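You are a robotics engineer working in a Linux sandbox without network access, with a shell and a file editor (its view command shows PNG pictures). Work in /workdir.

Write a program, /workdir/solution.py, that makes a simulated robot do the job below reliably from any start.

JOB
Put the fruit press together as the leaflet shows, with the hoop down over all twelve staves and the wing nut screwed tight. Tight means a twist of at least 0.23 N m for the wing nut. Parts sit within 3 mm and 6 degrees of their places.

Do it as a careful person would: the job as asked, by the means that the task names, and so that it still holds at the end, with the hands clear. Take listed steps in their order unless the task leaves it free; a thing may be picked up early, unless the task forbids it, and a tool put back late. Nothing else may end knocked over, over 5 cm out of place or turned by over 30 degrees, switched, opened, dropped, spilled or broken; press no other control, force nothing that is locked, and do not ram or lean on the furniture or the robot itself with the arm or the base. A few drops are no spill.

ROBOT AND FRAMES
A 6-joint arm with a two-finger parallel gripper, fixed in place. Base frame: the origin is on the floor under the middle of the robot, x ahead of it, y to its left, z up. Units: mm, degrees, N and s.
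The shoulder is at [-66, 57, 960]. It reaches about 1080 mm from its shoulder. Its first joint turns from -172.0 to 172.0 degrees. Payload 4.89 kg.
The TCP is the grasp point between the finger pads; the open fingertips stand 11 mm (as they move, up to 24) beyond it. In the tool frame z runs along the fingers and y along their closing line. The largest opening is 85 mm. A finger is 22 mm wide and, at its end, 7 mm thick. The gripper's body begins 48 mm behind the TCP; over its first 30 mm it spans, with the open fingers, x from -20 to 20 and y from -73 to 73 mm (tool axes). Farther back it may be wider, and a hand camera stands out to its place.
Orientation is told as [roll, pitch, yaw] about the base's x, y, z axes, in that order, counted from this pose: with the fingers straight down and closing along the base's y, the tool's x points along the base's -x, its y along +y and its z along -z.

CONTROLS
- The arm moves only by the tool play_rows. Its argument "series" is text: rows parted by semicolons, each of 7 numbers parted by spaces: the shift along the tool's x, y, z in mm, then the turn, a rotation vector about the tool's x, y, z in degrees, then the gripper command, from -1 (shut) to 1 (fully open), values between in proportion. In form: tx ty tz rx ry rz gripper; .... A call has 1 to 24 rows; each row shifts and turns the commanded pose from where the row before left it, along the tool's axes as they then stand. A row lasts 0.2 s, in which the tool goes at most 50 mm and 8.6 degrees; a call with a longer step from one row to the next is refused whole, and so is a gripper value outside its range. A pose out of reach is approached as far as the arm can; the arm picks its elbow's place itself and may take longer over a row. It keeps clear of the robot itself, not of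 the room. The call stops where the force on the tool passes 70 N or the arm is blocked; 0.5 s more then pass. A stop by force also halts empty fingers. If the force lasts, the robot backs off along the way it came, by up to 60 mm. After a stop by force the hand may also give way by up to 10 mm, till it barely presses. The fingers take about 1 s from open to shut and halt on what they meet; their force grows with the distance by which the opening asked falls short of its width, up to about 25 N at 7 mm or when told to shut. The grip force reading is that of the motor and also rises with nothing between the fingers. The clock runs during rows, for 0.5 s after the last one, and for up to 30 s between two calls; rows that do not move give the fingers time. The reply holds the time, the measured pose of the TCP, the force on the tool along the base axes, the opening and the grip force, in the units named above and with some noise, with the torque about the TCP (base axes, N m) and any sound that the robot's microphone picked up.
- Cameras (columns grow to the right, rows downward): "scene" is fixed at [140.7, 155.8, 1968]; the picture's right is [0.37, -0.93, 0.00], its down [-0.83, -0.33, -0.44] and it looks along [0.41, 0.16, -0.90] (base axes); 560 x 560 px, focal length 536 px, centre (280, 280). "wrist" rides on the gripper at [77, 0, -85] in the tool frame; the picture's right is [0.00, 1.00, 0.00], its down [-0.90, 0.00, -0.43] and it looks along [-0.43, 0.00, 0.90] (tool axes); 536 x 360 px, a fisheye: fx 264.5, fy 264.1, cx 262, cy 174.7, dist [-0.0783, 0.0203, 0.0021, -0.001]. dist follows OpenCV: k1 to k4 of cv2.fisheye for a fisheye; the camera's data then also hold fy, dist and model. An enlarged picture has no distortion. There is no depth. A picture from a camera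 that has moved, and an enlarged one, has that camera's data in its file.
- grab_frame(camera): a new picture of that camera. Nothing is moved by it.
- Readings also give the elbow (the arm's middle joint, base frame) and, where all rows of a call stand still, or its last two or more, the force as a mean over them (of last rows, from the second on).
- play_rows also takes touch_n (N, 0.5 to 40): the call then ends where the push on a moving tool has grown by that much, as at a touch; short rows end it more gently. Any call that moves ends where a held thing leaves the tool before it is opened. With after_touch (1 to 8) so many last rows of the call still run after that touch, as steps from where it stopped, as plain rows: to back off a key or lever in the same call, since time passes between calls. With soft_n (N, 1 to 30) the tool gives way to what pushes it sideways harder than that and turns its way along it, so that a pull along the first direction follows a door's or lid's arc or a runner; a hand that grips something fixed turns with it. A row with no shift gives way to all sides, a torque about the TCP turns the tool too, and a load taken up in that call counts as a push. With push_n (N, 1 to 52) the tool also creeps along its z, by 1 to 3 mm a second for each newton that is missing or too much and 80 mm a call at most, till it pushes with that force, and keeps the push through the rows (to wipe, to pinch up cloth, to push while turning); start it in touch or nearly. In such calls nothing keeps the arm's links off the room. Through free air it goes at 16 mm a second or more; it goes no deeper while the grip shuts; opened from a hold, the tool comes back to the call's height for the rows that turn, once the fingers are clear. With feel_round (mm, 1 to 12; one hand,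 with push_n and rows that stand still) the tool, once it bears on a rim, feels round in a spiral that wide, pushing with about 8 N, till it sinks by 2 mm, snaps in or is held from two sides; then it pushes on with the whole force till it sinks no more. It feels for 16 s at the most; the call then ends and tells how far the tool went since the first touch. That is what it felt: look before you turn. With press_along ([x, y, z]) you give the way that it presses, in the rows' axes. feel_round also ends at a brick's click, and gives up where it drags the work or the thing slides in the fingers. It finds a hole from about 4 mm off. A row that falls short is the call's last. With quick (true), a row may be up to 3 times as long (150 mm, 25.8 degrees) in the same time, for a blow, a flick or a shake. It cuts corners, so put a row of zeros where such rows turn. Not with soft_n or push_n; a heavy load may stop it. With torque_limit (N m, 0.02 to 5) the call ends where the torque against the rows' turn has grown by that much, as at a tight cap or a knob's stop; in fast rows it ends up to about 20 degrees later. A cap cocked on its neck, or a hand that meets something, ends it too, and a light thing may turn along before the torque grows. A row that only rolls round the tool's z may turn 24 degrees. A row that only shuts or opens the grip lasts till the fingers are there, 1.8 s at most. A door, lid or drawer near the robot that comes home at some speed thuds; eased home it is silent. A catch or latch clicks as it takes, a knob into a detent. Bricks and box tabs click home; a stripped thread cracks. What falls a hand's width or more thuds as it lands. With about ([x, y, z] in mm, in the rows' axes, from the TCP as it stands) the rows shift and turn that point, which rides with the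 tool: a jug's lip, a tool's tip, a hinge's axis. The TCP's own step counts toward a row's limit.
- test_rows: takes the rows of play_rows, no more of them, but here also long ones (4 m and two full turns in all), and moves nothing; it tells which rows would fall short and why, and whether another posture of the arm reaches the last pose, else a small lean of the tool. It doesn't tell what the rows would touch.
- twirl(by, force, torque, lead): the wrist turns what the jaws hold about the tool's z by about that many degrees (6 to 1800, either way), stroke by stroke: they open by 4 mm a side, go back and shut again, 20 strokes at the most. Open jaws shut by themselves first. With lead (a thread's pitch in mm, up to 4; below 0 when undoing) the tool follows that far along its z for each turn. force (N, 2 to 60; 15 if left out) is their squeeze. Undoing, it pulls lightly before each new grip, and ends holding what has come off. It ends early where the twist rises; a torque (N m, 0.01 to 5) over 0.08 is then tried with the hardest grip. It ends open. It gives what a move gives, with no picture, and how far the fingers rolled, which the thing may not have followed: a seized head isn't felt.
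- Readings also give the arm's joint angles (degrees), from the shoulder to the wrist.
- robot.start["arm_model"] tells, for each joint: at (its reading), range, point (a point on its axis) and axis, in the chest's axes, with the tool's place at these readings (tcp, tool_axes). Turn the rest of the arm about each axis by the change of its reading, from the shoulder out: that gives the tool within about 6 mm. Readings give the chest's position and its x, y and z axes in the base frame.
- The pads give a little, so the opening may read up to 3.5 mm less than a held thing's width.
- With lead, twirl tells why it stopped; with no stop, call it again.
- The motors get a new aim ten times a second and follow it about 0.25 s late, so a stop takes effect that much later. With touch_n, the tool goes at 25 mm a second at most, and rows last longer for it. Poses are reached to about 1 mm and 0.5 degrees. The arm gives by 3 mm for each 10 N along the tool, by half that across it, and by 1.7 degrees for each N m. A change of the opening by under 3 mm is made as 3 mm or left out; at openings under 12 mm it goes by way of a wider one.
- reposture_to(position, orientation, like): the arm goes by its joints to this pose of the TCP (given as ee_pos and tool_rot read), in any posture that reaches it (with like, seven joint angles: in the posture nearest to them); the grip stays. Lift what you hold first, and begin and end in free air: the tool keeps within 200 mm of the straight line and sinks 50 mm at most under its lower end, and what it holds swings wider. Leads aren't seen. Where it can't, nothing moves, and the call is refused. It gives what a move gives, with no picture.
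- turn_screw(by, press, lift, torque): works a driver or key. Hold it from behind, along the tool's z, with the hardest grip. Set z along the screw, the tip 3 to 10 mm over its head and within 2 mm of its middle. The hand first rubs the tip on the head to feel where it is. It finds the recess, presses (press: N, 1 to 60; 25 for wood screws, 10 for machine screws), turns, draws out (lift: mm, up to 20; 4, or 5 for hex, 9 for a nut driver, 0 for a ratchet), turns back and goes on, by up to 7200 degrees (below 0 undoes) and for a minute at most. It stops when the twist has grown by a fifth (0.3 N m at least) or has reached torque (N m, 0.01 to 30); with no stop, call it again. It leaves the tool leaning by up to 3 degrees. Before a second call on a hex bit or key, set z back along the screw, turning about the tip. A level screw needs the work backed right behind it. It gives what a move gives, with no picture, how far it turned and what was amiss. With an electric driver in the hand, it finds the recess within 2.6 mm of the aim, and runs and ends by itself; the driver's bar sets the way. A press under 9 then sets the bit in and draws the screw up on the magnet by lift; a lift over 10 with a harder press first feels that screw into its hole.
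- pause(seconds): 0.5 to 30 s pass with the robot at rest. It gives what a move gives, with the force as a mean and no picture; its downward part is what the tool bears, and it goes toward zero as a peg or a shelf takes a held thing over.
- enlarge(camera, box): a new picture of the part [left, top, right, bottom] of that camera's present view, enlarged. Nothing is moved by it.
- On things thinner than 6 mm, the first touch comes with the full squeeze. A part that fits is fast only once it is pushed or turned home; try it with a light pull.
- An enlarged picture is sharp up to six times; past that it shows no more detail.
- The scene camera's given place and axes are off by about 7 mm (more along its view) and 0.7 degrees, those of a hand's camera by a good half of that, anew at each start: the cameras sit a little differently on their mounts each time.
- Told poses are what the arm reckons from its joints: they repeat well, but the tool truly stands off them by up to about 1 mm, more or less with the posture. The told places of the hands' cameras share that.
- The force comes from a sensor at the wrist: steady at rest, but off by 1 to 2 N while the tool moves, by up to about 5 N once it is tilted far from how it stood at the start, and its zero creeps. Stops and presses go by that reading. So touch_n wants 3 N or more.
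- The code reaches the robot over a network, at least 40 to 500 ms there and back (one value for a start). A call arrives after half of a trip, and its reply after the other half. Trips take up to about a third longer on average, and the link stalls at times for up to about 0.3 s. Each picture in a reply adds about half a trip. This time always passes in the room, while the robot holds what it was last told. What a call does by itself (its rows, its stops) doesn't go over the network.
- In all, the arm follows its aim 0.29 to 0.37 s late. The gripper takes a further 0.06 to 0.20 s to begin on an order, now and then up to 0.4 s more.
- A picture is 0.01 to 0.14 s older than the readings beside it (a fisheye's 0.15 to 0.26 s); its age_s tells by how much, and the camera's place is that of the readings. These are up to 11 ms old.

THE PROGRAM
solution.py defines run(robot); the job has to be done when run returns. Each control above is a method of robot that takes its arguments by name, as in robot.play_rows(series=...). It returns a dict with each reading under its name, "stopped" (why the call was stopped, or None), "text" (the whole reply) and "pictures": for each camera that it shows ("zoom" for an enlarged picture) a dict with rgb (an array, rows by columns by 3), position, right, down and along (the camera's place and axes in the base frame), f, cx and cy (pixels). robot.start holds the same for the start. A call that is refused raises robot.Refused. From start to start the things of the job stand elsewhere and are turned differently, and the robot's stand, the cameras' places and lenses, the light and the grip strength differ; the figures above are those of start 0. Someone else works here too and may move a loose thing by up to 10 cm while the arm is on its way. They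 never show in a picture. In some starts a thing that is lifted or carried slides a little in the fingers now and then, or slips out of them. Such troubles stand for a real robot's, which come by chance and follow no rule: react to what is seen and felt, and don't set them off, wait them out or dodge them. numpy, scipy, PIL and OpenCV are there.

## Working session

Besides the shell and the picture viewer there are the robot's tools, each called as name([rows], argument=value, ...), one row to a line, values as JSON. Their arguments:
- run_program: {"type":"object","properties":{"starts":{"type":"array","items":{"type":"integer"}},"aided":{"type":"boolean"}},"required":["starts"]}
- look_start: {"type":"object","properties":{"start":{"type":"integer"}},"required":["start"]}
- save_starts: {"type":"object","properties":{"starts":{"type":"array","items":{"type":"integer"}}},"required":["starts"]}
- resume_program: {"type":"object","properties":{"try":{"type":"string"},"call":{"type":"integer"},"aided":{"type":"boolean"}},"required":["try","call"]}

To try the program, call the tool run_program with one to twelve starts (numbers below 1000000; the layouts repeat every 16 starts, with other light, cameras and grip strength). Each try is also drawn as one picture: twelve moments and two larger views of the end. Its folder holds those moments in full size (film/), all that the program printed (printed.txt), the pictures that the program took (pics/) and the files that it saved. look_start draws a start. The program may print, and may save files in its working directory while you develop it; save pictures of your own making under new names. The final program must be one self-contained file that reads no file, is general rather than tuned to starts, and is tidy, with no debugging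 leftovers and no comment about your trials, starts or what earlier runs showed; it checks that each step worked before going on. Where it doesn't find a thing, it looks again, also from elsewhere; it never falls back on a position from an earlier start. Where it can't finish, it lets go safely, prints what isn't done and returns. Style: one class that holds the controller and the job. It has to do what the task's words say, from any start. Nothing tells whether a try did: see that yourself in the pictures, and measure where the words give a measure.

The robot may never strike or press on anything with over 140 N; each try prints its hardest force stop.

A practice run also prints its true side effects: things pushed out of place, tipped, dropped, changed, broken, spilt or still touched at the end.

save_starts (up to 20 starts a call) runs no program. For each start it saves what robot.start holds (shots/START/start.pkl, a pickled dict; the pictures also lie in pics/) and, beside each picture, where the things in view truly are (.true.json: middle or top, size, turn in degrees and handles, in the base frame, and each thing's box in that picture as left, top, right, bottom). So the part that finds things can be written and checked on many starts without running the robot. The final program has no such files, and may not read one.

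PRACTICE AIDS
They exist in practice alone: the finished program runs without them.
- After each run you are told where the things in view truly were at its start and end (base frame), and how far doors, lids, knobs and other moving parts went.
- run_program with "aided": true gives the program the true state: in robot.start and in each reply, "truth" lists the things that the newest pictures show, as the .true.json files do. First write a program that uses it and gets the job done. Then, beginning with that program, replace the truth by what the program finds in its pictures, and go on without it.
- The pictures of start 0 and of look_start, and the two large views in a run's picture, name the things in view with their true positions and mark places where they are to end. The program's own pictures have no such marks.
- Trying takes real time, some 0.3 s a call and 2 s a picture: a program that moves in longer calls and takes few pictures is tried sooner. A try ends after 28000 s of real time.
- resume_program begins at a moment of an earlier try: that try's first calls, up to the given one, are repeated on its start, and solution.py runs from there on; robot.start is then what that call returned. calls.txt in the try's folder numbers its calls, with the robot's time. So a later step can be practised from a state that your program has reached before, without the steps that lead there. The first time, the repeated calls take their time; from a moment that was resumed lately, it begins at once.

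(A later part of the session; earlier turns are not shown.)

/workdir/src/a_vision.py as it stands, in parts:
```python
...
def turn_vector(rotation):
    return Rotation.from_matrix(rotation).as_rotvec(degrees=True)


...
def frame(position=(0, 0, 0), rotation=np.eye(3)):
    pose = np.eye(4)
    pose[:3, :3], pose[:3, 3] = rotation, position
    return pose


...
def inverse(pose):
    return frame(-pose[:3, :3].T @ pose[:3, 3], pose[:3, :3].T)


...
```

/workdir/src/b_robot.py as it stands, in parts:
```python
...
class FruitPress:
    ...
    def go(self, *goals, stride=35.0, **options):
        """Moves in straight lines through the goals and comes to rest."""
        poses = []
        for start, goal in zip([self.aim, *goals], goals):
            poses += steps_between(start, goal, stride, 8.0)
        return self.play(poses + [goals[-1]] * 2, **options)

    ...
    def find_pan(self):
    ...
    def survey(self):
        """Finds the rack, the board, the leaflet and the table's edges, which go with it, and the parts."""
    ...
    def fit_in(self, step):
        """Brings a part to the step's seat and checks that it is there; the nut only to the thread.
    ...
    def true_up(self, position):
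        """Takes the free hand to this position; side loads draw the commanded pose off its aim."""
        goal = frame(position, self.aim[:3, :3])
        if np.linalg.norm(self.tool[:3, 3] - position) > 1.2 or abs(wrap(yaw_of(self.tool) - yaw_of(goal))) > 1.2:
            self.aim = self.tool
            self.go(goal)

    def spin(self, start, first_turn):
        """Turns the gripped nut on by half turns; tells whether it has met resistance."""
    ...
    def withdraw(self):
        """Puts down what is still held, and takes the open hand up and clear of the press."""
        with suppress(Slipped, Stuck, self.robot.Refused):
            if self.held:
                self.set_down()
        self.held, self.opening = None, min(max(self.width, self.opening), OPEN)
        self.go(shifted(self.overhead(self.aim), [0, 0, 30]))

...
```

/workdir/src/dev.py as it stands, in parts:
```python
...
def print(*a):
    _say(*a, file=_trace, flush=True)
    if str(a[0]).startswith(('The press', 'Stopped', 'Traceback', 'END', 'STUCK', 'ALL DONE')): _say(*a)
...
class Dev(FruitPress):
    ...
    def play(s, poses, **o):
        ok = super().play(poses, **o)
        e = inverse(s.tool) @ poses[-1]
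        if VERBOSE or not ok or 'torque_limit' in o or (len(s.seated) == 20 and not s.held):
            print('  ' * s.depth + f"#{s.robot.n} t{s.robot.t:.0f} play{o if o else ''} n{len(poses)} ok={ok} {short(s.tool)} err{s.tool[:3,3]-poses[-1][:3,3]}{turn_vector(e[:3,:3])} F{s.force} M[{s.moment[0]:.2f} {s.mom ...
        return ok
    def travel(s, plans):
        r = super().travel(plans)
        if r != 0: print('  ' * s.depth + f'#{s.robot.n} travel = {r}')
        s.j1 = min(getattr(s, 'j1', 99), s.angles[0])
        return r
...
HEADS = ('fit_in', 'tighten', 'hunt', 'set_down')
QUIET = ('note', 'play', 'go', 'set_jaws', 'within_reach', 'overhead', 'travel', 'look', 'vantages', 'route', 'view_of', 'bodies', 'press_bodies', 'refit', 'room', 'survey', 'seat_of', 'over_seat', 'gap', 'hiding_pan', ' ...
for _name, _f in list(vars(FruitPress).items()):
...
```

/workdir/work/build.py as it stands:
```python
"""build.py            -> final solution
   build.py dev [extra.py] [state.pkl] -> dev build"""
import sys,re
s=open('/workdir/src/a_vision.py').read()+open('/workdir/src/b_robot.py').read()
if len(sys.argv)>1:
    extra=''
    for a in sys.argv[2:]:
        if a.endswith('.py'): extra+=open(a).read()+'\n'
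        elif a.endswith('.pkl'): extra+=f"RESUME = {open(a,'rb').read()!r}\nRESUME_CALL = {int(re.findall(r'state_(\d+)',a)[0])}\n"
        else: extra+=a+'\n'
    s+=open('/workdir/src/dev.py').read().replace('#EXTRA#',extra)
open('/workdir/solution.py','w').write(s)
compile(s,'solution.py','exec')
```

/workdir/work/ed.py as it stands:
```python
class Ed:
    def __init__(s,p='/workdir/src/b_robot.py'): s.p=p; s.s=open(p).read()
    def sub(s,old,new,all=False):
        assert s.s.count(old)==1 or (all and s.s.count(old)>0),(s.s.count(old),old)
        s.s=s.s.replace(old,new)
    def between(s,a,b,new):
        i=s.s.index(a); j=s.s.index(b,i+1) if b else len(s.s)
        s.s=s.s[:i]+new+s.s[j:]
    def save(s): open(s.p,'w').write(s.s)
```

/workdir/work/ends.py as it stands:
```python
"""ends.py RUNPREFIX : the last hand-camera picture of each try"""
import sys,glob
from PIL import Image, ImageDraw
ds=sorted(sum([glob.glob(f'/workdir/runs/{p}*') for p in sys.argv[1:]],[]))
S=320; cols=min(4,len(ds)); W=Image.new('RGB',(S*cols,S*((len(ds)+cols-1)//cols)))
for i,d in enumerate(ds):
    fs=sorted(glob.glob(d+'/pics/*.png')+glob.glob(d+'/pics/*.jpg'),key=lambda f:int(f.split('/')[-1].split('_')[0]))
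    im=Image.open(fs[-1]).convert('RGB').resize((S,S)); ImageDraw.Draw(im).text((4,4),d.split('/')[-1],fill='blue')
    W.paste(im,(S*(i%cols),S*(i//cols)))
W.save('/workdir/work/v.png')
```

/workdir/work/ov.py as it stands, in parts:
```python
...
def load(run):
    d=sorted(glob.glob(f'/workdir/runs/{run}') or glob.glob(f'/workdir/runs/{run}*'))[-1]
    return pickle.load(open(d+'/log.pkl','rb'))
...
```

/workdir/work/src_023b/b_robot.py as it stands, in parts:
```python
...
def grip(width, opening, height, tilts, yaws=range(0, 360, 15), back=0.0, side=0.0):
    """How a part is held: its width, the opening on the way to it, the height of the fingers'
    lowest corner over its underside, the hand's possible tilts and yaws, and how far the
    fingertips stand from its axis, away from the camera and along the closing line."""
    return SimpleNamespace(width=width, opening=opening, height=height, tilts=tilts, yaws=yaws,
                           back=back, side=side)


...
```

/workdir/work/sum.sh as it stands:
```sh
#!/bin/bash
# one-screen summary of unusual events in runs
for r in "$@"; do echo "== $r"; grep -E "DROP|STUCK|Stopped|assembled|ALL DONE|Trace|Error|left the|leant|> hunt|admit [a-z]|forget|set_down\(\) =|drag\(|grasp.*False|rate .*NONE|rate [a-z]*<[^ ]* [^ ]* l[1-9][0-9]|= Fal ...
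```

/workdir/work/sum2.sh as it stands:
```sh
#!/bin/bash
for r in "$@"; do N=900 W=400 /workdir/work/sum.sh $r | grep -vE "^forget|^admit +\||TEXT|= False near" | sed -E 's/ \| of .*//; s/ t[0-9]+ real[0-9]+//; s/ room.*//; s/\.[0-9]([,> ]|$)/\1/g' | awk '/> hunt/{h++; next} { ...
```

View /workdir/work/v.png

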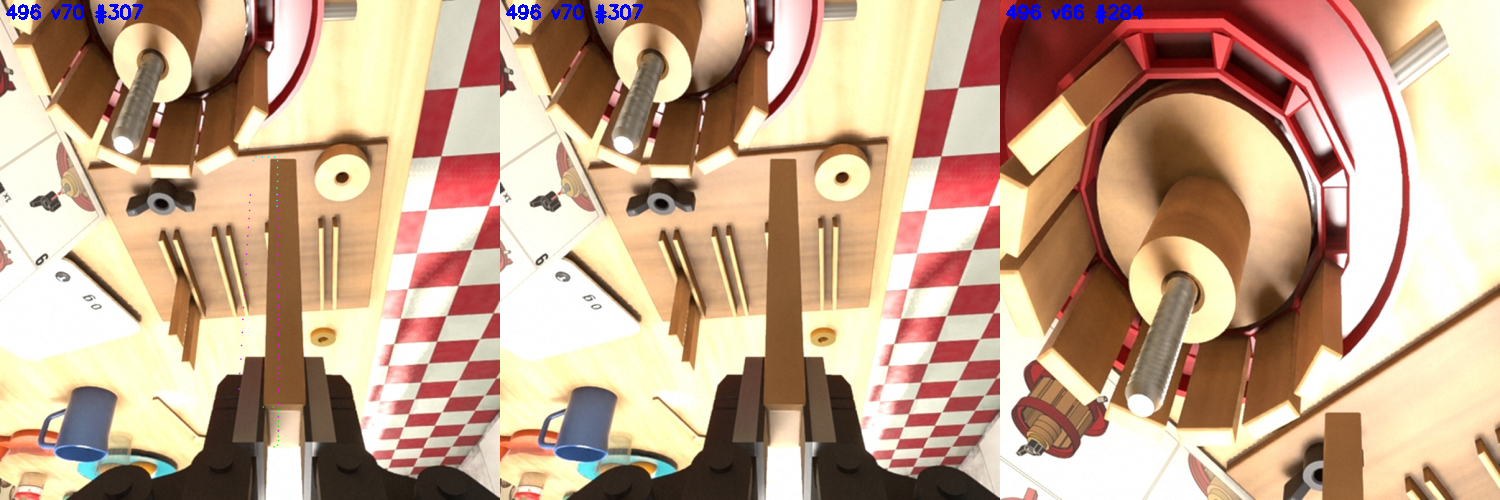

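```bash
cd /workdir && awk '/#284 track_pan/,/#304 grasp/' runs/036_start496/trace.txt | sed -E 's/^ +//' | cut -c1-230; cd work; python - <<'E'
from ov import *
L=load('036_start496')
np.set_printoptions(suppress=True,precision=1)
for l in L[66:72]: print(l['call'], l['tool'][:3,3], l['held'] and l['held'][1][:3,3], l['width'])
E
```

```text
#284 track_pan(view66) = True  pan<619.8,255.2,899.0 y174.5 l0.0> s[0.63]
#286 t681 play{'touch_n': 5} n16 ok=False <566.8,286.6,1066.8 y54.2 l24.7> err[ 0.   0.  31.9][ 0.1 -0.  -0.4] F[-0.1 -0.2 -0.3] M[0.00 -0.06 0.01] w10.1
#287 t700 play{'push_n': 6, 'feel_round': 5, 'press_along': [np.float64(0.4178670738010768), np.float64(-0.0031712853556259968), np.float64(0.9085026425840043)]} n3 ok=False <562.9,287.1,1048.7 y55.7 l24.6> err[ -3.9   0.5 -18.1][
#288 t702 play{'touch_n': 8} n4 ok=False <563.2,287.8,1048.4 y55.7 l24.8> err[ 0.3  0.7 34.7][-0.3  0.2  0.1] F[ 4.3 -2.3 -0.8] M[-0.10 -0.25 -0.25] w10.4
#288 lower(stave 9,240.00,[0. 0.]) = True gap-1.4
#288 place(stave 9) = True
#294 track_pan(view67) = True  pan<619.4,254.4,899.2 y174.7 l0.0> s[0.68]
#294 locate(stave 9) = stave<568.9,290.1,941.2 y-125.3 l0.4>s0.63 s0.63 rel<0.1,0.2,0.0 y0.0 l0.4>
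#294 fit_in(stave 9) = <568.9,290.1,941.2 y-125.3 l0.4>
#294 t712 real1011 > fit_in(stave 10)
#297 review(stave<632.4,612.1,908.9 y90.0 l0.0>s1.00) = view68
#297 rate stave<632.4,612.1,908.9 y90.0 l0.0>s1.00 n1 cost 15 w10 o28 <632.4,606.7,1015.7 y90.0 l25.0> room 14.9 0.0s
remeasure stave <632.4,612.1,908.9 y90.0 l0.0> -> <632.6,612.3,908.5 y90.3 l0.0> = True near 0.69 view69
#304 grasp(stave<632.6,612.3,908.5 y90.3 l0.0>s1.00,ns) = True w10.1
284 [ 566.4  287.1 1246.2] [ 40.8   0.9 101.1] 10.1
294 [ 538.7  217.7 1180.1] None 85.1
297 [ 595.4  574.5 1189.3] None 85.1
300 [ 626.   609.1 1064.6] None 27.9
307 [ 553.6  258.  1250.7] [45.  -7.2 99.6] 10.1
308 [ 553.6  258.  1250.7] [45.  -7.2 99.6] 10.1
```

```bash
cd /workdir/work && cat > e61.py <<'E'
from ed import Ed
e=Ed()
e.between('''    def true_up(self, position):''','''    def spin(self''','')
e.sub('''    def set_jaws(self, opening):''','''    def true_up(self):
        """Takes the free hand to its aim, off which side loads may have drawn the commanded pose."""
        goal, miss = self.aim, inverse(self.tool) @ self.aim
        if np.linalg.norm(miss[:3, 3]) > 1.3 or np.linalg.norm(turn_vector(miss[:3, :3])) > 1.1:
            self.aim = self.tool
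            self.go(goal)

    def set_jaws(self, opening):''')
e.sub('''            if way:
                return number if self.go(*way, stride=40.0) else None
''','''            if way:
                if not self.go(*way, stride=40.0):
                    return None
                self.true_up()
                return number
''')
e.sub('''            self.true_up(start[:3, 3])
            self.set_jaws(0)''','''            self.true_up()
            self.set_jaws(0)''')
e.sub('''                self.true_up(start[:3, 3])
            idle''','''                self.true_up()
            idle''')
e.sub('''                taken = inverse(self.tool) @ part.pose
''','''                taken = inverse(self.tool) @ part.pose
                taken[1, 3] -= (taken @ grip.pose)[1, 3]
''')
e.save()
E
grep -n "true_up" -B6 -A3 ../src/b_robot.py | sed -n 14,32p
```

```text
992-            if not self.roll(angle, 20, lead=4, torque_limit=0.12):
993-                return True
994-            self.set_jaws(80)
995-            self.roll(-180, 23, lead=4)
996:            self.true_up(start[:3, 3])
997-            self.set_jaws(0)
998-        return False
999-
--
1019-            grip = step.grips[0]
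1020-            start = upright([*self.pan[:2, 3], self.level + step.seat[2, 3] + 4], last_yaw + first_turn) @ grip.pose
1021-            self.opening = grip.opening
1022-            if self.travel([[shifted(start, [0, 0, 45])]]) is None:
1023-                continue
1024-            if self.go(start, touch_n=5):
1025:                self.true_up(start[:3, 3])
1026-            idle = self.moment[2]
1027-            self.set_jaws(0)
1028-            tight = False
```

```bash
cd /workdir/work && python - <<'E'
s=open('e61.py').read()
s=s.replace('''    def true_up(self):
        """Takes the free hand to its aim, off which side loads may have drawn the commanded pose."""
        goal, miss = self.aim, inverse(self.tool) @ self.aim''','''    def true_up(self, goal):
        """Takes the free hand right to this pose; side loads draw the commanded pose off its aim."""
        miss = inverse(self.tool) @ goal''')
s=s.replace("""                self.true_up()
                return number""","""                self.true_up(way[-1])
                return number""")
s=s.replace("""'''            self.true_up()
            self.set_jaws(0)'''""","""'''            self.true_up(frame(start[:3, 3], self.aim[:3, :3]))
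            self.set_jaws(0)'''""")
s=s.replace("""'''                self.true_up()
            idle'''""","""'''                self.true_up(start)
            idle'''""")
open('e61.py','w').write(s)
E
python e61.py && grep -n "true_up" ../src/b_robot.py && python - <<'E'
from ed import Ed
e=Ed('/workdir/src/dev.py')
e.sub("'lose', 'take')","'lose', 'take', 'true_up')")
e.sub('''    def travel(s, plans):''','''    def true_up(s, goal):
        n, m = s.robot.n, inverse(s.tool) @ goal
        super().true_up(goal)
        if s.robot.n > n: print('  ' * s.depth + f'#{n} trued {m[:3,3]} {turn_vector(m[:3,:3])} -> {(inverse(s.tool) @ goal)[:3,3]}')
    def travel(s, plans):''')
e.sub("play{o if o else ''}","play{ {k: v for k, v in o.items() if k != 'press_along'} }")
e.save()
E
cat > spare.py <<'E'
# every stave by its spare grips
_leaflet = leaflet
def leaflet():
    steps = _leaflet()
    for st in steps: st.grips, st.spare = st.spare, st.grips
    return steps
def MAIN(d):
    d.find_pan(); d.survey()
    try:
        for st in d.steps[:14]: d.fit_in(st)
        print('ALL DONE')
    except Stuck as e: print('STUCK', e)
    d.withdraw()
E
cd .. && python work/build.py dev work/spare.py
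```

```text
307:    def true_up(self, goal):
361:                self.true_up(way[-1])
1000:            self.true_up(frame(start[:3, 3], self.aim[:3, :3]))
1029:                self.true_up(start)
```

run_program(starts=[421,423,416], aided=true)

```text
start 421: the program ran to its end; ended at 860 s after 393 calls; force stops 0; side effects: none; picture: runs/037_start421/film.png
truly, at the start (base frame, mm): fruit press pan middle [395.0, 246.0, 1008.0], turned -92.0 degrees; beech stave middle [311.0, 609.0, 962.0], turned -90.0 degrees; beech stave middle [312.0, 552.0, 962.0], turned -90.0 degrees; beech stave middle [312.0, 495.0, 962.0], turned -89.0 degrees; beech stave middle [371.0, 609.0, 962.0], turned -90.0 degrees; beech stave middle [372.0, 552.0, 962.0], turned -89.0 degrees; beech stave middle [372.0, 495.0, 962.0], turned -89.0 degrees; beech stave middle [431.0, 610.0, 962.0], turned -89.0 degrees; beech stave middle [432.0, 553.0, 962.0], turned -89.0 degrees; beech stave middle [432.0, 496.0, 962.0], turned -89.0 degrees; beech stave middle [491.0, 610.0, 962.0], turned -89.0 degrees; beech stave middle [492.0, 553.0, 962.0], turned -89.0 degrees; beech stave middle [492.0, 496.0, 962.0], turned -89.0 degrees; strainer disc middle [319.0, 40.0, 919.0], turned -89.0 degrees; pressing ram middle [296.0, -147.0, 955.0], turned 116.0 degrees; basket hoop middle [476.0, -73.0, 924.0], turned -89.0 degrees
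truly, at the end (base frame, mm): fruit press pan middle [349.0, 268.0, 1008.0], turned -91.0 degrees; beech stave middle [361.0, 329.0, 994.0], turned 179.0 degrees; beech stave middle [413.0, 236.0, 994.0], turned -122.0 degrees; beech stave middle [359.0, 206.0, 994.0], turned 179.0 degrees; beech stave middle [307.0, 299.0, 994.0], turned -121.0 degrees; beech stave middle [414.0, 298.0, 994.0], turned 119.0 degrees; beech stave middle [390.0, 213.0, 994.0], turned -150.0 degrees; beech stave middle [306.0, 238.0, 994.0], turned -61.0 degrees; beech stave middle [330.0, 322.0, 994.0], turned -151.0 degrees; beech stave middle [422.0, 267.0, 994.0], turned -91.0 degrees; beech stave middle [329.0, 215.0, 994.0], turned -31.0 degrees; beech stave middle [298.0, 269.0, 994.0], turned -91.0 degrees; beech stave middle [392.0, 321.0, 994.0], turned 149.0 degrees; pressing ram middle [361.0, 267.0, 990.0], turned -125.0 degrees; basket hoop middle [476.0, -73.0, 924.0], turned -89.0 degrees; round pressing block middle [516.0, 65.0, 919.0], turned -89.0 degrees
ALL DONE
END real 1011.8766982555389 sim 859.8 calls 393 pics 88 min j1 -39.2

start 423: the program ran to its end; ended at 856 s after 376 calls; force stops 0; side effects: none; picture: runs/037_start423/film.png
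truly, at the start (base frame, mm): fruit press pan middle [417.0, 181.0, 1008.0], turned -86.0 degrees; beech stave middle [315.0, 562.0, 962.0], turned -90.0 degrees; beech stave middle [315.0, 505.0, 962.0], turned -90.0 degrees; beech stave middle [315.0, 448.0, 962.0], turned -90.0 degrees; beech stave middle [375.0, 562.0, 962.0], turned -90.0 degrees; beech stave middle [375.0, 505.0, 962.0], turned -90.0 degrees; beech stave middle [375.0, 448.0, 962.0], turned -90.0 degrees; beech stave middle [435.0, 562.0, 962.0], turned -90.0 degrees; beech stave middle [435.0, 505.0, 962.0], turned -90.0 degrees; beech stave middle [435.0, 448.0, 962.0], turned -90.0 degrees; beech stave middle [495.0, 562.0, 962.0], turned -90.0 degrees; beech stave middle [495.0, 505.0, 962.0], turned -90.0 degrees; beech stave middle [495.0, 448.0, 962.0], turned -90.0 degrees; strainer disc middle [315.0, -24.0, 919.0], turned -90.0 degrees; pressing ram middle [316.0, -166.0, 955.0], turned -20.0 degrees; basket hoop middle [473.0, -121.0, 924.0], turned -90.0 degrees
truly, at the end (base frame, mm): fruit press pan middle [417.0, 181.0, 1008.0], turned -86.0 degrees; beech stave middle [456.0, 237.0, 994.0], turned 153.0 degrees; beech stave middle [484.0, 154.0, 994.0], turned -116.0 degrees; beech stave middle [433.0, 120.0, 994.0], turned -176.0 degrees; beech stave middle [373.0, 209.0, 994.0], turned -117.0 degrees; beech stave middle [480.0, 215.0, 994.0], turned 124.0 degrees; beech stave middle [463.0, 130.0, 994.0], turned -146.0 degrees; beech stave middle [377.0, 147.0, 994.0], turned 124.0 degrees; beech stave middle [394.0, 233.0, 994.0], turned -146.0 degrees; beech stave middle [490.0, 186.0, 994.0], turned -86.0 degrees; beech stave middle [401.0, 126.0, 994.0], turned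 154.0 degrees; beech stave middle [366.0, 178.0, 994.0], turned -86.0 degrees; beech stave middle [424.0, 243.0, 994.0], turned -176.0 degrees; pressing ram middle [429.0, 181.0, 990.0], turned 90.0 degrees; basket hoop middle [473.0, -121.0, 924.0], turned -90.0 degrees; round pressing block middle [515.0, 17.0, 919.0], turned -90.0 degrees
ALL DONE
END real 962.3445227146149 sim 856.1 calls 376 pics 83 min j1 -39.7

start 416: the program ran to its end; ended at 865 s after 386 calls; force stops 0; side effects: none; picture: runs/037_start416/film.png
truly, at the start (base frame, mm): fruit press pan middle [609.0, 256.0, 1008.0], turned -96.0 degrees; beech stave middle [515.0, 612.0, 962.0], turned -90.0 degrees; beech stave middle [515.0, 555.0, 962.0], turned -90.0 degrees; beech stave middle [515.0, 498.0, 962.0], turned -90.0 degrees; beech stave middle [575.0, 612.0, 962.0], turned -90.0 degrees; beech stave middle [575.0, 555.0, 962.0], turned -90.0 degrees; beech stave middle [575.0, 498.0, 962.0], turned -90.0 degrees; beech stave middle [635.0, 612.0, 962.0], turned -90.0 degrees; beech stave middle [635.0, 555.0, 962.0], turned -90.0 degrees; beech stave middle [635.0, 498.0, 962.0], turned -90.0 degrees; beech stave middle [695.0, 612.0, 962.0], turned -90.0 degrees; beech stave middle [695.0, 555.0, 962.0], turned -90.0 degrees; beech stave middle [695.0, 498.0, 962.0], turned -90.0 degrees; strainer disc middle [478.0, 55.0, 919.0], turned -85.0 degrees; pressing ram middle [517.0, -93.0, 955.0], turned -90.0 degrees; basket hoop middle [673.0, -71.0, 924.0], turned -90.0 degrees
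truly, at the end (base frame, mm): fruit press pan middle [609.0, 256.0, 1008.0], turned -96.0 degrees; beech stave middle [656.0, 305.0, 994.0], turned -36.0 degrees; beech stave middle [671.0, 218.0, 994.0], turned 54.0 degrees; beech stave middle [614.0, 193.0, 994.0], turned 174.0 degrees; beech stave middle [594.0, 311.0, 994.0], turned -155.0 degrees; beech stave middle [682.0, 249.0, 994.0], turned 84.0 degrees; beech stave middle [645.0, 198.0, 994.0], turned 24.0 degrees; beech stave middle [558.0, 261.0, 994.0], turned 84.0 degrees; beech stave middle [626.0, 316.0, 994.0], turned 174.0 degrees; beech stave middle [676.0, 280.0, 994.0], turned 114.0 degrees; beech stave middle [584.0, 204.0, 994.0], turned -35.0 degrees; beech stave middle [563.0, 229.0, 994.0], turned -66.0 degrees; beech stave middle [570.0, 290.0, 994.0], turned 54.0 degrees; pressing ram middle [619.0, 255.0, 990.0], turned -48.0 degrees; basket hoop middle [673.0, -71.0, 924.0], turned -90.0 degrees; round pressing block middle [715.0, 67.0, 919.0], turned -90.0 degrees
ALL DONE
END real 950.2962789535522 sim 865.1 calls 386 pics 83 min j1 -33.7
```

```bash
cd /workdir; for s in 421 423 416; do N=12 work/sum2.sh 037_start$s | grep -v "^END"; echo "feels: $(grep -c feel_round runs/037_start$s/trace.txt) failed lowers: $(grep -cE 'lower\(.* = False' runs/037_start$s/trace.txt) trued: $(grep -c trued runs/037_start$s/trace.txt)"; done; grep -h trued runs/037_start*/trace.txt | sed -E 's/^ +//' | head -14; python work/build.py dev
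```

```text
== 037_start421
ALL DONE
feels: 4 failed lowers: 0 trued: 15
== 037_start423
ALL DONE
feels: 2 failed lowers: 0 trued: 18
== 037_start416
ALL DONE
feels: 2 failed lowers: 0 trued: 11
#63 trued [-0.7 -0.3  1.3] [-0.1  0.1  0.2] -> [ 0.2 -0.7 -0.3]
#74 trued [ 0.1  1.1 -1.8] [-0.   0.1 -0.1] -> [ 0.1 -0.6  0.4]
#87 trued [-1.6 -0.9 -0.2] [-0.1 -0.2  0.3] -> [0.4 0.2 0.2]
#110 trued [ 0.7 -0.4 -1.3] [-0.1  0.1 -0.2] -> [-0.2  0.1  0.4]
#168 trued [1.  1.1 0.8] [ 0.5 -0.2 -0. ] -> [-0.3 -0.2 -0.4]
#213 trued [ 1.1  0.7 -0.7] [-0.  -0.3 -0. ] -> [-0.2 -0.2  0.1]
#229 trued [ 0.2  1.6 -1.2] [ 0.3 -0.   0.2] -> [ 0.1  1.5 -1.1]
#302 trued [ 0.7 -0.9  1. ] [ 0.  -0.2 -0. ] -> [-0.4 -0.2  0.1]
#334 trued [-0.4 -1.2  1.1] [-0.1  0.2  0. ] -> [-0.3  0.5 -0.2]
#357 trued [-0.9 -0.6  0.8] [-0.3  0.2  0.1] -> [ 0.2  0.2 -0.6]
#362 trued [-0.7 -0.9 -0.7] [ 0.2 -0.3  0.2] -> [ 0.1 -0.3  0. ]
#82 trued [2.1 0.3 0.7] [-0.1 -0.5  0.3] -> [ 0.  -0.3 -0.5]
#102 trued [1.4 0.8 0.7] [ 0.  -0.4  0.1] -> [ 0.4 -0.3 -0.4]
#129 trued [ 0.1 -1.4 -1.4] [ 0.1 -0.1 -0.1] -> [0.3 0.6 0.8]
```

run_program(starts=[501,504,505,506,507,508,509,510,511])

```text
start 501: the program ran to its end; ended at 1639 s after 714 calls; force stops 0; side effects: none; picture: runs/038_start501/film.png
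truly, at the start (base frame, mm): fruit press pan middle [395.0, 246.0, 1008.0], turned -92.0 degrees; beech stave middle [311.0, 609.0, 962.0], turned -90.0 degrees; beech stave middle [312.0, 552.0, 962.0], turned -90.0 degrees; beech stave middle [312.0, 495.0, 962.0], turned -89.0 degrees; beech stave middle [371.0, 609.0, 962.0], turned -90.0 degrees; beech stave middle [372.0, 552.0, 962.0], turned -89.0 degrees; beech stave middle [372.0, 495.0, 962.0], turned -89.0 degrees; beech stave middle [431.0, 610.0, 962.0], turned -89.0 degrees; beech stave middle [432.0, 553.0, 962.0], turned -89.0 degrees; beech stave middle [432.0, 496.0, 962.0], turned -89.0 degrees; beech stave middle [491.0, 610.0, 962.0], turned -89.0 degrees; beech stave middle [492.0, 553.0, 962.0], turned -89.0 degrees; beech stave middle [492.0, 496.0, 962.0], turned -89.0 degrees; strainer disc middle [319.0, 40.0, 919.0], turned -89.0 degrees; pressing ram middle [296.0, -147.0, 955.0], turned 116.0 degrees; basket hoop middle [476.0, -73.0, 924.0], turned -89.0 degrees
truly, at the end (base frame, mm): fruit press pan middle [394.0, 244.0, 1008.0], turned -91.0 degrees; beech stave middle [407.0, 306.0, 994.0], turned 179.0 degrees; beech stave middle [458.0, 212.0, 994.0], turned -121.0 degrees; beech stave middle [403.0, 182.0, 994.0], turned 178.0 degrees; beech stave middle [353.0, 276.0, 994.0], turned -121.0 degrees; beech stave middle [459.0, 274.0, 994.0], turned 119.0 degrees; beech stave middle [435.0, 190.0, 994.0], turned -151.0 degrees; beech stave middle [350.0, 214.0, 994.0], turned 119.0 degrees; beech stave middle [375.0, 298.0, 994.0], turned -152.0 degrees; beech stave middle [467.0, 243.0, 994.0], turned -92.0 degrees; beech stave middle [373.0, 191.0, 994.0], turned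 149.0 degrees; beech stave middle [343.0, 245.0, 994.0], turned -91.0 degrees; beech stave middle [437.0, 297.0, 994.0], turned 149.0 degrees; strainer disc middle [406.0, 244.0, 951.0], turned -9.0 degrees; pressing ram middle [404.0, 244.0, 990.0], turned -125.0 degrees; basket hoop middle [406.0, 245.0, 1048.0], turned -62.0 degrees
The press is assembled and its wing nut is tight.
END real 2353.789442539215 sim 1638.8 calls 714 pics 142 min j1 -39.2

start 504: the program ran to its end; ended at 1342 s after 626 calls; force stops 0; side effects: none; picture: runs/038_start504/film.png
truly, at the start (base frame, mm): fruit press pan middle [549.0, 296.0, 1008.0], turned -94.0 degrees; beech stave middle [465.0, 662.0, 962.0], turned -90.0 degrees; beech stave middle [465.0, 605.0, 962.0], turned -90.0 degrees; beech stave middle [465.0, 548.0, 962.0], turned -90.0 degrees; beech stave middle [525.0, 662.0, 962.0], turned -90.0 degrees; beech stave middle [525.0, 605.0, 962.0], turned -90.0 degrees; beech stave middle [525.0, 548.0, 962.0], turned -90.0 degrees; beech stave middle [585.0, 662.0, 962.0], turned -90.0 degrees; beech stave middle [585.0, 605.0, 962.0], turned -90.0 degrees; beech stave middle [585.0, 548.0, 962.0], turned -90.0 degrees; beech stave middle [645.0, 662.0, 962.0], turned -90.0 degrees; beech stave middle [645.0, 605.0, 962.0], turned -90.0 degrees; beech stave middle [645.0, 548.0, 962.0], turned -90.0 degrees; strainer disc middle [467.0, 93.0, 919.0], turned -90.0 degrees; pressing ram middle [437.0, -73.0, 955.0], turned 137.0 degrees; basket hoop middle [623.0, -21.0, 924.0], turned -90.0 degrees
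truly, at the end (base frame, mm): fruit press pan middle [549.0, 297.0, 1008.0], turned -94.0 degrees; beech stave middle [595.0, 347.0, 994.0], turned 146.0 degrees; beech stave middle [611.0, 261.0, 994.0], turned -124.0 degrees; beech stave middle [555.0, 234.0, 994.0], turned 176.0 degrees; beech stave middle [508.0, 330.0, 994.0], turned -124.0 degrees; beech stave middle [587.0, 240.0, 994.0], turned -154.0 degrees; beech stave middle [504.0, 269.0, 994.0], turned 117.0 degrees; beech stave middle [564.0, 358.0, 994.0], turned 176.0 degrees; beech stave middle [622.0, 291.0, 994.0], turned -94.0 degrees; beech stave middle [525.0, 244.0, 994.0], turned 146.0 degrees; beech stave middle [498.0, 300.0, 994.0], turned -94.0 degrees; beech stave middle [532.0, 352.0, 994.0], turned -154.0 degrees; strainer disc middle [560.0, 296.0, 951.0], turned -109.0 degrees; pressing ram middle [561.0, 296.0, 990.0], turned 169.0 degrees; basket hoop middle [561.0, 296.0, 1048.0], turned -64.0 degrees; round pressing block middle [559.0, 296.0, 1062.0], turned -76.0 degrees
The press is assembled and its wing nut is tight.
END real 1977.5214035511017 sim 1341.7 calls 626 pics 125 min j1 -40.5

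start 505: the program ran to its end; ended at 1427 s after 638 calls; force stops 0; side effects: none; picture: runs/038_start505/film.png
truly, at the start (base frame, mm): fruit press pan middle [546.0, 300.0, 1008.0], turned -90.0 degrees; beech stave middle [458.0, 663.0, 962.0], turned -90.0 degrees; beech stave middle [458.0, 606.0, 962.0], turned -90.0 degrees; beech stave middle [459.0, 549.0, 962.0], turned -90.0 degrees; beech stave middle [518.0, 663.0, 962.0], turned -90.0 degrees; beech stave middle [518.0, 606.0, 962.0], turned -90.0 degrees; beech stave middle [519.0, 549.0, 962.0], turned -90.0 degrees; beech stave middle [578.0, 664.0, 962.0], turned -90.0 degrees; beech stave middle [578.0, 607.0, 962.0], turned -90.0 degrees; beech stave middle [579.0, 550.0, 962.0], turned -90.0 degrees; beech stave middle [638.0, 664.0, 962.0], turned -90.0 degrees; beech stave middle [638.0, 607.0, 962.0], turned -90.0 degrees; beech stave middle [639.0, 550.0, 962.0], turned -90.0 degrees; strainer disc middle [464.0, 94.0, 919.0], turned -90.0 degrees; pressing ram middle [425.0, -63.0, 955.0], turned 78.0 degrees; basket hoop middle [621.0, -19.0, 924.0], turned -90.0 degrees
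truly, at the end (base frame, mm): fruit press pan middle [546.0, 299.0, 1008.0], turned -90.0 degrees; beech stave middle [588.0, 353.0, 994.0], turned 150.0 degrees; beech stave middle [611.0, 268.0, 994.0], turned -120.0 degrees; beech stave middle [557.0, 237.0, 994.0], turned -179.0 degrees; beech stave middle [503.0, 330.0, 994.0], turned -120.0 degrees; beech stave middle [610.0, 330.0, 994.0], turned 120.0 degrees; beech stave middle [588.0, 245.0, 994.0], turned -150.0 degrees; beech stave middle [503.0, 268.0, 994.0], turned 120.0 degrees; beech stave middle [557.0, 361.0, 994.0], turned -180.0 degrees; beech stave middle [619.0, 299.0, 994.0], turned -90.0 degrees; beech stave middle [526.0, 245.0, 994.0], turned 150.0 degrees; beech stave middle [495.0, 299.0, 994.0], turned -90.0 degrees; beech stave middle [525.0, 353.0, 994.0], turned -150.0 degrees; strainer disc middle [558.0, 299.0, 951.0], turned -117.0 degrees; pressing ram middle [557.0, 300.0, 990.0], turned 87.0 degrees; basket hoop middle [557.0, 300.0, 1048.0], turned -60.0 degrees
The press is assembled and its wing nut is tight.
END real 2190.0410029888153 sim 1426.6 calls 638 pics 125 min j1 -48.1

start 506: the program ran to its end; ended at 1387 s after 625 calls; force stops 0; side effects: none; picture: runs/038_start506/film.png
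truly, at the start (base frame, mm): fruit press pan middle [400.0, 232.0, 1008.0], turned 0.0 degrees; beech stave middle [365.0, 612.0, 962.0], turned -90.0 degrees; beech stave middle [365.0, 555.0, 962.0], turned -90.0 degrees; beech stave middle [365.0, 498.0, 962.0], turned -90.0 degrees; beech stave middle [425.0, 612.0, 962.0], turned -90.0 degrees; beech stave middle [425.0, 555.0, 962.0], turned -90.0 degrees; beech stave middle [425.0, 498.0, 962.0], turned -90.0 degrees; beech stave middle [485.0, 612.0, 962.0], turned -90.0 degrees; beech stave middle [485.0, 555.0, 962.0], turned -90.0 degrees; beech stave middle [485.0, 498.0, 962.0], turned -90.0 degrees; beech stave middle [545.0, 612.0, 962.0], turned -90.0 degrees; beech stave middle [545.0, 555.0, 962.0], turned -90.0 degrees; beech stave middle [545.0, 498.0, 962.0], turned -90.0 degrees; strainer disc middle [367.0, 43.0, 919.0], turned -90.0 degrees; pressing ram middle [367.0, -93.0, 955.0], turned -90.0 degrees; basket hoop middle [523.0, -71.0, 924.0], turned -90.0 degrees
truly, at the end (base frame, mm): fruit press pan middle [400.0, 232.0, 1008.0], turned 0.0 degrees; beech stave middle [346.0, 273.0, 994.0], turned -119.0 degrees; beech stave middle [431.0, 296.0, 994.0], turned 151.0 degrees; beech stave middle [462.0, 243.0, 994.0], turned -89.0 degrees; beech stave middle [369.0, 189.0, 994.0], turned 150.0 degrees; beech stave middle [369.0, 296.0, 994.0], turned -149.0 degrees; beech stave middle [453.0, 274.0, 994.0], turned 121.0 degrees; beech stave middle [432.0, 189.0, 994.0], turned -150.0 degrees; beech stave middle [347.0, 211.0, 994.0], turned 121.0 degrees; beech stave middle [399.0, 305.0, 994.0], turned -179.0 degrees; beech stave middle [454.0, 212.0, 994.0], turned -120.0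 degrees; beech stave middle [401.0, 180.0, 994.0], turned -180.0 degrees; beech stave middle [338.0, 242.0, 994.0], turned -90.0 degrees; strainer disc middle [401.0, 242.0, 951.0], turned -22.0 degrees; pressing ram middle [400.0, 242.0, 990.0], turned -42.0 degrees; basket hoop middle [400.0, 242.0, 1048.0], turned -60.0 degrees
The press is assembled and its wing nut is tight.
END real 2029.7794425487518 sim 1386.4 calls 625 pics 122 min j1 -61.8

start 507: the program ran to its end; ended at 1494 s after 625 calls; force stops 0; side effects: none; picture: runs/038_start507/film.png
truly, at the start (base frame, mm): fruit press pan middle [514.0, 338.0, 1008.0], turned -91.0 degrees; beech stave middle [415.0, 712.0, 962.0], turned -90.0 degrees; beech stave middle [415.0, 655.0, 962.0], turned -90.0 degrees; beech stave middle [415.0, 598.0, 962.0], turned -90.0 degrees; beech stave middle [475.0, 712.0, 962.0], turned -90.0 degrees; beech stave middle [475.0, 655.0, 962.0], turned -90.0 degrees; beech stave middle [475.0, 598.0, 962.0], turned -90.0 degrees; beech stave middle [535.0, 712.0, 962.0], turned -90.0 degrees; beech stave middle [535.0, 655.0, 962.0], turned -90.0 degrees; beech stave middle [535.0, 598.0, 962.0], turned -90.0 degrees; beech stave middle [595.0, 712.0, 962.0], turned -90.0 degrees; beech stave middle [595.0, 655.0, 962.0], turned -90.0 degrees; beech stave middle [595.0, 598.0, 962.0], turned -90.0 degrees; strainer disc middle [390.0, 135.0, 919.0], turned -168.0 degrees; pressing ram middle [419.0, -19.0, 955.0], turned -7.0 degrees; basket hoop middle [573.0, 29.0, 924.0], turned -90.0 degrees
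truly, at the end (base frame, mm): fruit press pan middle [456.0, 309.0, 1008.0], turned -93.0 degrees; beech stave middle [501.0, 360.0, 994.0], turned 147.0 degrees; beech stave middle [519.0, 275.0, 994.0], turned -123.0 degrees; beech stave middle [464.0, 247.0, 994.0], turned 177.0 degrees; beech stave middle [415.0, 342.0, 994.0], turned -123.0 degrees; beech stave middle [522.0, 337.0, 994.0], turned 117.0 degrees; beech stave middle [495.0, 253.0, 994.0], turned -153.0 degrees; beech stave middle [412.0, 280.0, 994.0], turned 118.0 degrees; beech stave middle [439.0, 364.0, 994.0], turned -153.0 degrees; beech stave middle [529.0, 305.0, 994.0], turned -93.0 degrees; beech stave middle [433.0, 256.0, 994.0], turned 147.0 degrees; beech stave middle [405.0, 311.0, 994.0], turned -93.0 degrees; beech stave middle [470.0, 370.0, 994.0], turned 178.0 degrees; strainer disc middle [467.0, 309.0, 951.0], turned -96.0 degrees; pressing ram middle [468.0, 309.0, 990.0], turned 20.0 degrees; basket hoop middle [468.0, 308.0, 1048.0], turned -78.0 degrees
The press is assembled and its wing nut is tight.
END real 2135.87571644783 sim 1494.0 calls 625 pics 121 min j1 -40.0

start 508: the program ran to its end; ended at 1285 s after 620 calls; force stops 0; side effects: none; picture: runs/038_start508/film.png
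truly, at the start (base frame, mm): fruit press pan middle [520.0, 257.0, 1008.0], turned -93.0 degrees; beech stave middle [465.0, 612.0, 962.0], turned -90.0 degrees; beech stave middle [465.0, 555.0, 962.0], turned -90.0 degrees; beech stave middle [465.0, 498.0, 962.0], turned -90.0 degrees; beech stave middle [525.0, 612.0, 962.0], turned -90.0 degrees; beech stave middle [525.0, 555.0, 962.0], turned -90.0 degrees; beech stave middle [525.0, 498.0, 962.0], turned -90.0 degrees; beech stave middle [585.0, 612.0, 962.0], turned -90.0 degrees; beech stave middle [585.0, 555.0, 962.0], turned -90.0 degrees; beech stave middle [585.0, 498.0, 962.0], turned -90.0 degrees; beech stave middle [645.0, 612.0, 962.0], turned -90.0 degrees; beech stave middle [645.0, 555.0, 962.0], turned -90.0 degrees; beech stave middle [645.0, 498.0, 962.0], turned -90.0 degrees; strainer disc middle [422.0, 52.0, 919.0], turned -19.0 degrees; pressing ram middle [440.0, -128.0, 955.0], turned -13.0 degrees; basket hoop middle [623.0, -71.0, 924.0], turned -90.0 degrees
truly, at the end (base frame, mm): fruit press pan middle [573.0, 236.0, 1008.0], turned -92.0 degrees; beech stave middle [617.0, 289.0, 994.0], turned 148.0 degrees; beech stave middle [637.0, 203.0, 994.0], turned -122.0 degrees; beech stave middle [582.0, 174.0, 994.0], turned 178.0 degrees; beech stave middle [532.0, 269.0, 994.0], turned -122.0 degrees; beech stave middle [639.0, 265.0, 994.0], turned 118.0 degrees; beech stave middle [613.0, 181.0, 994.0], turned -152.0 degrees; beech stave middle [522.0, 238.0, 994.0], turned -93.0 degrees; beech stave middle [586.0, 298.0, 994.0], turned 178.0 degrees; beech stave middle [646.0, 233.0, 994.0], turned -92.0 degrees; beech stave middle [552.0, 184.0, 994.0], turned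 148.0 degrees; beech stave middle [530.0, 207.0, 994.0], turned 118.0 degrees; beech stave middle [555.0, 291.0, 994.0], turned -152.0 degrees; strainer disc middle [584.0, 236.0, 951.0], turned -54.0 degrees; pressing ram middle [584.0, 236.0, 990.0], turned 13.0 degrees; basket hoop middle [585.0, 237.0, 1048.0], turned -64.0 degrees
The press is assembled and its wing nut is tight.
END real 2131.014592409134 sim 1284.5 calls 620 pics 118 min j1 -49.5

start 509: the program ran to its end; ended at 1355 s after 624 calls; force stops 0; side effects: none; picture: runs/038_start509/film.png
truly, at the start (base frame, mm): fruit press pan middle [378.0, 208.0, 1008.0], turned -84.0 degrees; beech stave middle [315.0, 562.0, 962.0], turned -90.0 degrees; beech stave middle [315.0, 505.0, 962.0], turned -90.0 degrees; beech stave middle [315.0, 448.0, 962.0], turned -90.0 degrees; beech stave middle [375.0, 562.0, 962.0], turned -90.0 degrees; beech stave middle [375.0, 505.0, 962.0], turned -90.0 degrees; beech stave middle [375.0, 448.0, 962.0], turned -90.0 degrees; beech stave middle [435.0, 562.0, 962.0], turned -90.0 degrees; beech stave middle [435.0, 505.0, 962.0], turned -90.0 degrees; beech stave middle [435.0, 448.0, 962.0], turned -90.0 degrees; beech stave middle [495.0, 562.0, 962.0], turned -90.0 degrees; beech stave middle [495.0, 505.0, 962.0], turned -90.0 degrees; beech stave middle [495.0, 448.0, 962.0], turned -90.0 degrees; strainer disc middle [297.0, 11.0, 919.0], turned 19.0 degrees; pressing ram middle [290.0, -142.0, 955.0], turned -134.0 degrees; basket hoop middle [473.0, -121.0, 924.0], turned -90.0 degrees
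truly, at the end (base frame, mm): fruit press pan middle [378.0, 206.0, 1008.0], turned -84.0 degrees; beech stave middle [414.0, 264.0, 994.0], turned 155.0 degrees; beech stave middle [445.0, 182.0, 994.0], turned -114.0 degrees; beech stave middle [394.0, 146.0, 994.0], turned -174.0 degrees; beech stave middle [332.0, 233.0, 994.0], turned -114.0 degrees; beech stave middle [438.0, 243.0, 994.0], turned 126.0 degrees; beech stave middle [424.0, 157.0, 994.0], turned -145.0 degrees; beech stave middle [338.0, 171.0, 994.0], turned 126.0 degrees; beech stave middle [352.0, 257.0, 994.0], turned -144.0 degrees; beech stave middle [450.0, 213.0, 994.0], turned -84.0 degrees; beech stave middle [363.0, 151.0, 994.0], turned 155.0 degrees; beech stave middle [327.0, 201.0, 994.0], turned -84.0 degrees; beech stave middle [382.0, 269.0, 994.0], turned -175.0 degrees; strainer disc middle [388.0, 207.0, 951.0], turned 171.0 degrees; pressing ram middle [389.0, 208.0, 990.0], turned -23.0 degrees; basket hoop middle [389.0, 208.0, 1048.0], turned -57.0 degrees
The press is assembled and its wing nut is tight.
END real 2063.386403799057 sim 1355.2 calls 624 pics 122 min j1 -41.4

start 510: the program ran to its end; ended at 1268 s after 628 calls; force stops 0; side effects: none; picture: runs/038_start510/film.png
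truly, at the start (base frame, mm): fruit press pan middle [498.0, 187.0, 1008.0], turned -97.0 degrees; beech stave middle [402.0, 551.0, 962.0], turned -89.0 degrees; beech stave middle [403.0, 494.0, 962.0], turned -89.0 degrees; beech stave middle [404.0, 437.0, 962.0], turned -89.0 degrees; beech stave middle [462.0, 552.0, 962.0], turned -89.0 degrees; beech stave middle [463.0, 495.0, 962.0], turned -89.0 degrees; beech stave middle [464.0, 438.0, 962.0], turned -89.0 degrees; beech stave middle [522.0, 554.0, 962.0], turned -89.0 degrees; beech stave middle [523.0, 497.0, 962.0], turned -89.0 degrees; beech stave middle [524.0, 440.0, 962.0], turned -89.0 degrees; beech stave middle [582.0, 555.0, 962.0], turned -89.0 degrees; beech stave middle [583.0, 498.0, 962.0], turned -89.0 degrees; beech stave middle [584.0, 441.0, 962.0], turned -89.0 degrees; strainer disc middle [398.0, -25.0, 919.0], turned -145.0 degrees; pressing ram middle [429.0, -204.0, 955.0], turned -174.0 degrees; basket hoop middle [574.0, -129.0, 924.0], turned -89.0 degrees
truly, at the end (base frame, mm): fruit press pan middle [498.0, 186.0, 1008.0], turned -98.0 degrees; beech stave middle [546.0, 234.0, 994.0], turned 143.0 degrees; beech stave middle [558.0, 147.0, 994.0], turned -127.0 degrees; beech stave middle [501.0, 124.0, 994.0], turned 173.0 degrees; beech stave middle [485.0, 242.0, 994.0], turned -158.0 degrees; beech stave middle [570.0, 177.0, 994.0], turned -98.0 degrees; beech stave middle [532.0, 128.0, 994.0], turned -157.0 degrees; beech stave middle [447.0, 193.0, 994.0], turned -97.0 degrees; beech stave middle [517.0, 246.0, 994.0], turned 172.0 degrees; beech stave middle [566.0, 209.0, 994.0], turned 112.0 degrees; beech stave middle [471.0, 136.0, 994.0], turned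 143.0 degrees; beech stave middle [451.0, 161.0, 994.0], turned 113.0 degrees; beech stave middle [460.0, 222.0, 994.0], turned -128.0 degrees; strainer disc middle [509.0, 185.0, 951.0], turned -170.0 degrees; pressing ram middle [508.0, 185.0, 990.0], turned -132.0 degrees; basket hoop middle [510.0, 186.0, 1048.0], turned -66.0 degrees
The press is assembled and its wing nut is tight.
END real 2019.5806729793549 sim 1268.2 calls 628 pics 122 min j1 -63.6

start 511: the program ran to its end; ended at 1397 s after 641 calls; force stops 0; side effects: none; picture: runs/038_start511/film.png
truly, at the start (base frame, mm): fruit press pan middle [464.0, 215.0, 1008.0], turned -90.0 degrees; beech stave middle [358.0, 557.0, 962.0], turned -89.0 degrees; beech stave middle [359.0, 500.0, 962.0], turned -89.0 degrees; beech stave middle [360.0, 443.0, 962.0], turned -89.0 degrees; beech stave middle [418.0, 558.0, 962.0], turned -89.0 degrees; beech stave middle [419.0, 501.0, 962.0], turned -89.0 degrees; beech stave middle [420.0, 444.0, 962.0], turned -89.0 degrees; beech stave middle [478.0, 559.0, 962.0], turned -89.0 degrees; beech stave middle [479.0, 502.0, 962.0], turned -89.0 degrees; beech stave middle [480.0, 445.0, 962.0], turned -89.0 degrees; beech stave middle [538.0, 560.0, 962.0], turned -89.0 degrees; beech stave middle [539.0, 503.0, 962.0], turned -89.0 degrees; beech stave middle [540.0, 446.0, 962.0], turned -89.0 degrees; strainer disc middle [368.0, -12.0, 919.0], turned -89.0 degrees; pressing ram middle [337.0, -178.0, 955.0], turned -112.0 degrees; basket hoop middle [525.0, -124.0, 924.0], turned -89.0 degrees
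truly, at the end (base frame, mm): fruit press pan middle [465.0, 214.0, 1008.0], turned -90.0 degrees; beech stave middle [506.0, 268.0, 994.0], turned 150.0 degrees; beech stave middle [529.0, 184.0, 994.0], turned -120.0 degrees; beech stave middle [476.0, 153.0, 994.0], turned -180.0 degrees; beech stave middle [422.0, 245.0, 994.0], turned -120.0 degrees; beech stave middle [529.0, 245.0, 994.0], turned 120.0 degrees; beech stave middle [507.0, 161.0, 994.0], turned -150.0 degrees; beech stave middle [422.0, 184.0, 994.0], turned 120.0 degrees; beech stave middle [475.0, 276.0, 994.0], turned 180.0 degrees; beech stave middle [537.0, 215.0, 994.0], turned -89.0 degrees; beech stave middle [445.0, 161.0, 994.0], turned 150.0 degrees; beech stave middle [414.0, 214.0, 994.0], turned -89.0 degrees; beech stave middle [445.0, 268.0, 994.0], turned -150.0 degrees; strainer disc middle [476.0, 214.0, 951.0], turned -8.0 degrees; pressing ram middle [475.0, 214.0, 990.0], turned -67.0 degrees; basket hoop middle [476.0, 215.0, 1048.0], turned -60.0 degrees
The press is assembled and its wing nut is tight.
END real 2271.873733520508 sim 1396.5 calls 641 pics 121 min j1 -54.9
```

```bash
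cd /workdir; for s in 501 504 505 506 507 508 509 510 511; do N=14 work/sum2.sh 038_start$s | grep -vE "^END|spin\(|twist\(|assembled"; echo "$(grep -E 'twist\(' runs/038_start$s/trace.txt | tail -1 | grep -oE 'Mz[-0-9.]+') $(grep -E 'locate\(wing' runs/038_start$s/trace.txt | tail -1 | grep -oE 'rel<[^ ]*') feels: $(grep -c feel_round runs/038_start$s/trace.txt) failed lowers: $(grep -cE 'lower\(.* = False' runs/038_start$s/trace.txt)"; done; grep -E "locate\(stave" runs/038_start504/trace.txt | sed -E 's/^ +#[0-9]+ locate\(//; s/\) = stave//; s/ y.*s0/ s0/' | cut -c1-60 | tr '\n' ';'; cd work; python ends.py 038
```

```text
== 038_start501
#52 play_rows stopped=stopped in row 5: the held thing left the tool; the commanded pose is now the measured one {}
#63 locate(strainer disc) = None
(1 hunts) admit strainer<318,39,909 y-0 l0>s0.65
(1 hunts) admit block<381,27,909 y-0 l0>s0.77
#571 play_rows stopped=stopped in row 6: the held thing left the tool; the commanded pose is now the measured one {'heard': 'thud'
#582 locate(wing nut) = None
(1 hunts) admit nut<517,686,899 y51 l0>s0.70
Mz0.55 rel<0.1,0.0,-0.6 feels: 4 failed lowers: 1
== 038_start504
#426 play_rows stopped=stopped in row 4: the held thing left the tool; the commanded pose is now the measured one {}
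#437 locate(block 2) = None
(1 hunts) admit block<663,117,908 y-0 l0>s0.66
Mz0.50 rel<0.0,0.2,-0.8 feels: 1 failed lowers: 0
== 038_start505
#51 play_rows stopped=stopped in row 3: the held thing left the tool; the commanded pose is now the measured one {}
#62 locate(strainer disc) = None
(1 hunts) admit strainer<465,91,908 y-0 l0>s0.58
#481 rate block<391,542,905 y-0 l17>s0.64 n58 cost 17 w54 o70 <384,546,928 y89 l19>
Mz0.49 rel<0.0,0.1,-0.9 feels: 6 failed lowers: 0
== 038_start506
(1 hunts) admit block<458,11,908 y-0 l0>s0.77
#462 rate block<443,671,904 y-0 l13>s0.43 n49 cost 12 w54 o70 <443,680,926 y90 l3>
Mz0.45 rel<-0.0,-0.4,-0.5 feels: 2 failed lowers: 0
== 038_start507
Mz0.51 rel<0.2,0.2,-0.4 feels: 4 failed lowers: 0
== 038_start508
Mz0.55 rel<0.7,0.2,0.3 feels: 7 failed lowers: 1
== 038_start509
(1 hunts) admit strainer<342,-36,909 y-0 l0>s0.57
Mz0.49 rel<0.1,0.1,-0.8 feels: 3 failed lowers: 0
== 038_start510
(1 hunts) admit nut<617,426,909 y95 l0>s0.57
Mz0.50 rel<0.5,0.4,0.3 feels: 4 failed lowers: 0
== 038_start511
#503 rate nut<610,460,903 y46 l23>s0.47 n12 cost 1067 w28 o44 <613,460,934 y20 l2>
#509 grasp(nut<610,461,902 y46 l24>s0.47,ns) = False w44
(1 hunts) admit nut<610,460,903 y46 l24>s0.47
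#522 rate nut<610,460,903 y46 l24>s0.47 n12 cost 1260 w28 o44 <613,460,935 y20 l2>
Mz0.51 rel<-0.0,0.2,-1.0 feels: 7 failed lowers: 0
stave 1<554.8,233.6,940.9 s0.61 rel<-0.1,-0.4,-0.0 y0.0 l0.6;stave 2<586.4,239.9,940.7 s0.70 rel<-0.0,0.0,-0.0 y0.0 l0.5>;stave 3<610.3,261.0,940.8 s0.67 rel<0.0,0.2,-0.0 y-0.0 l0.7>;stave 4<620.9,291.2,940.7 s0.66 rel<-0.1,0.1,-0.1 y-0.0 l1.0;stave 5<614.9,322.9,940.9 s0.70 rel<-0.0,0.1,-0.0 y-0.0 l0.4;stave 6<593.8,347.1,940.6 s0.75 rel<-0.0,0.1,-0.0 y0.0 l0.5>;stave 7<563.5,357.7,940.8 s0.66 rel<0.2,-0.1,-0.0 y0.0 l0.5>;stave 8<531.7,351.8,940.7 s0.67 rel<0.2,-0.2,-0.0 y0.0 l0.7>;stave 9<507.7,330.4,940.8 s0.68 rel<0.1,-0.2,0.0 y-0.0 l0.6>;stave 10<497.1,300.5,940.9 s0.65 rel<0.1,-0.1,0.0 y-0.0 l0.5;stave 11<503.2,268.8,940.7 s0.60 rel<0.1,-0.2,0.0 y-0.0 l0.5;stave 12<524.4,244.6,940.9 s0.70 rel<0.3,-0.3,0.0 y0.0 l0.3>;
```

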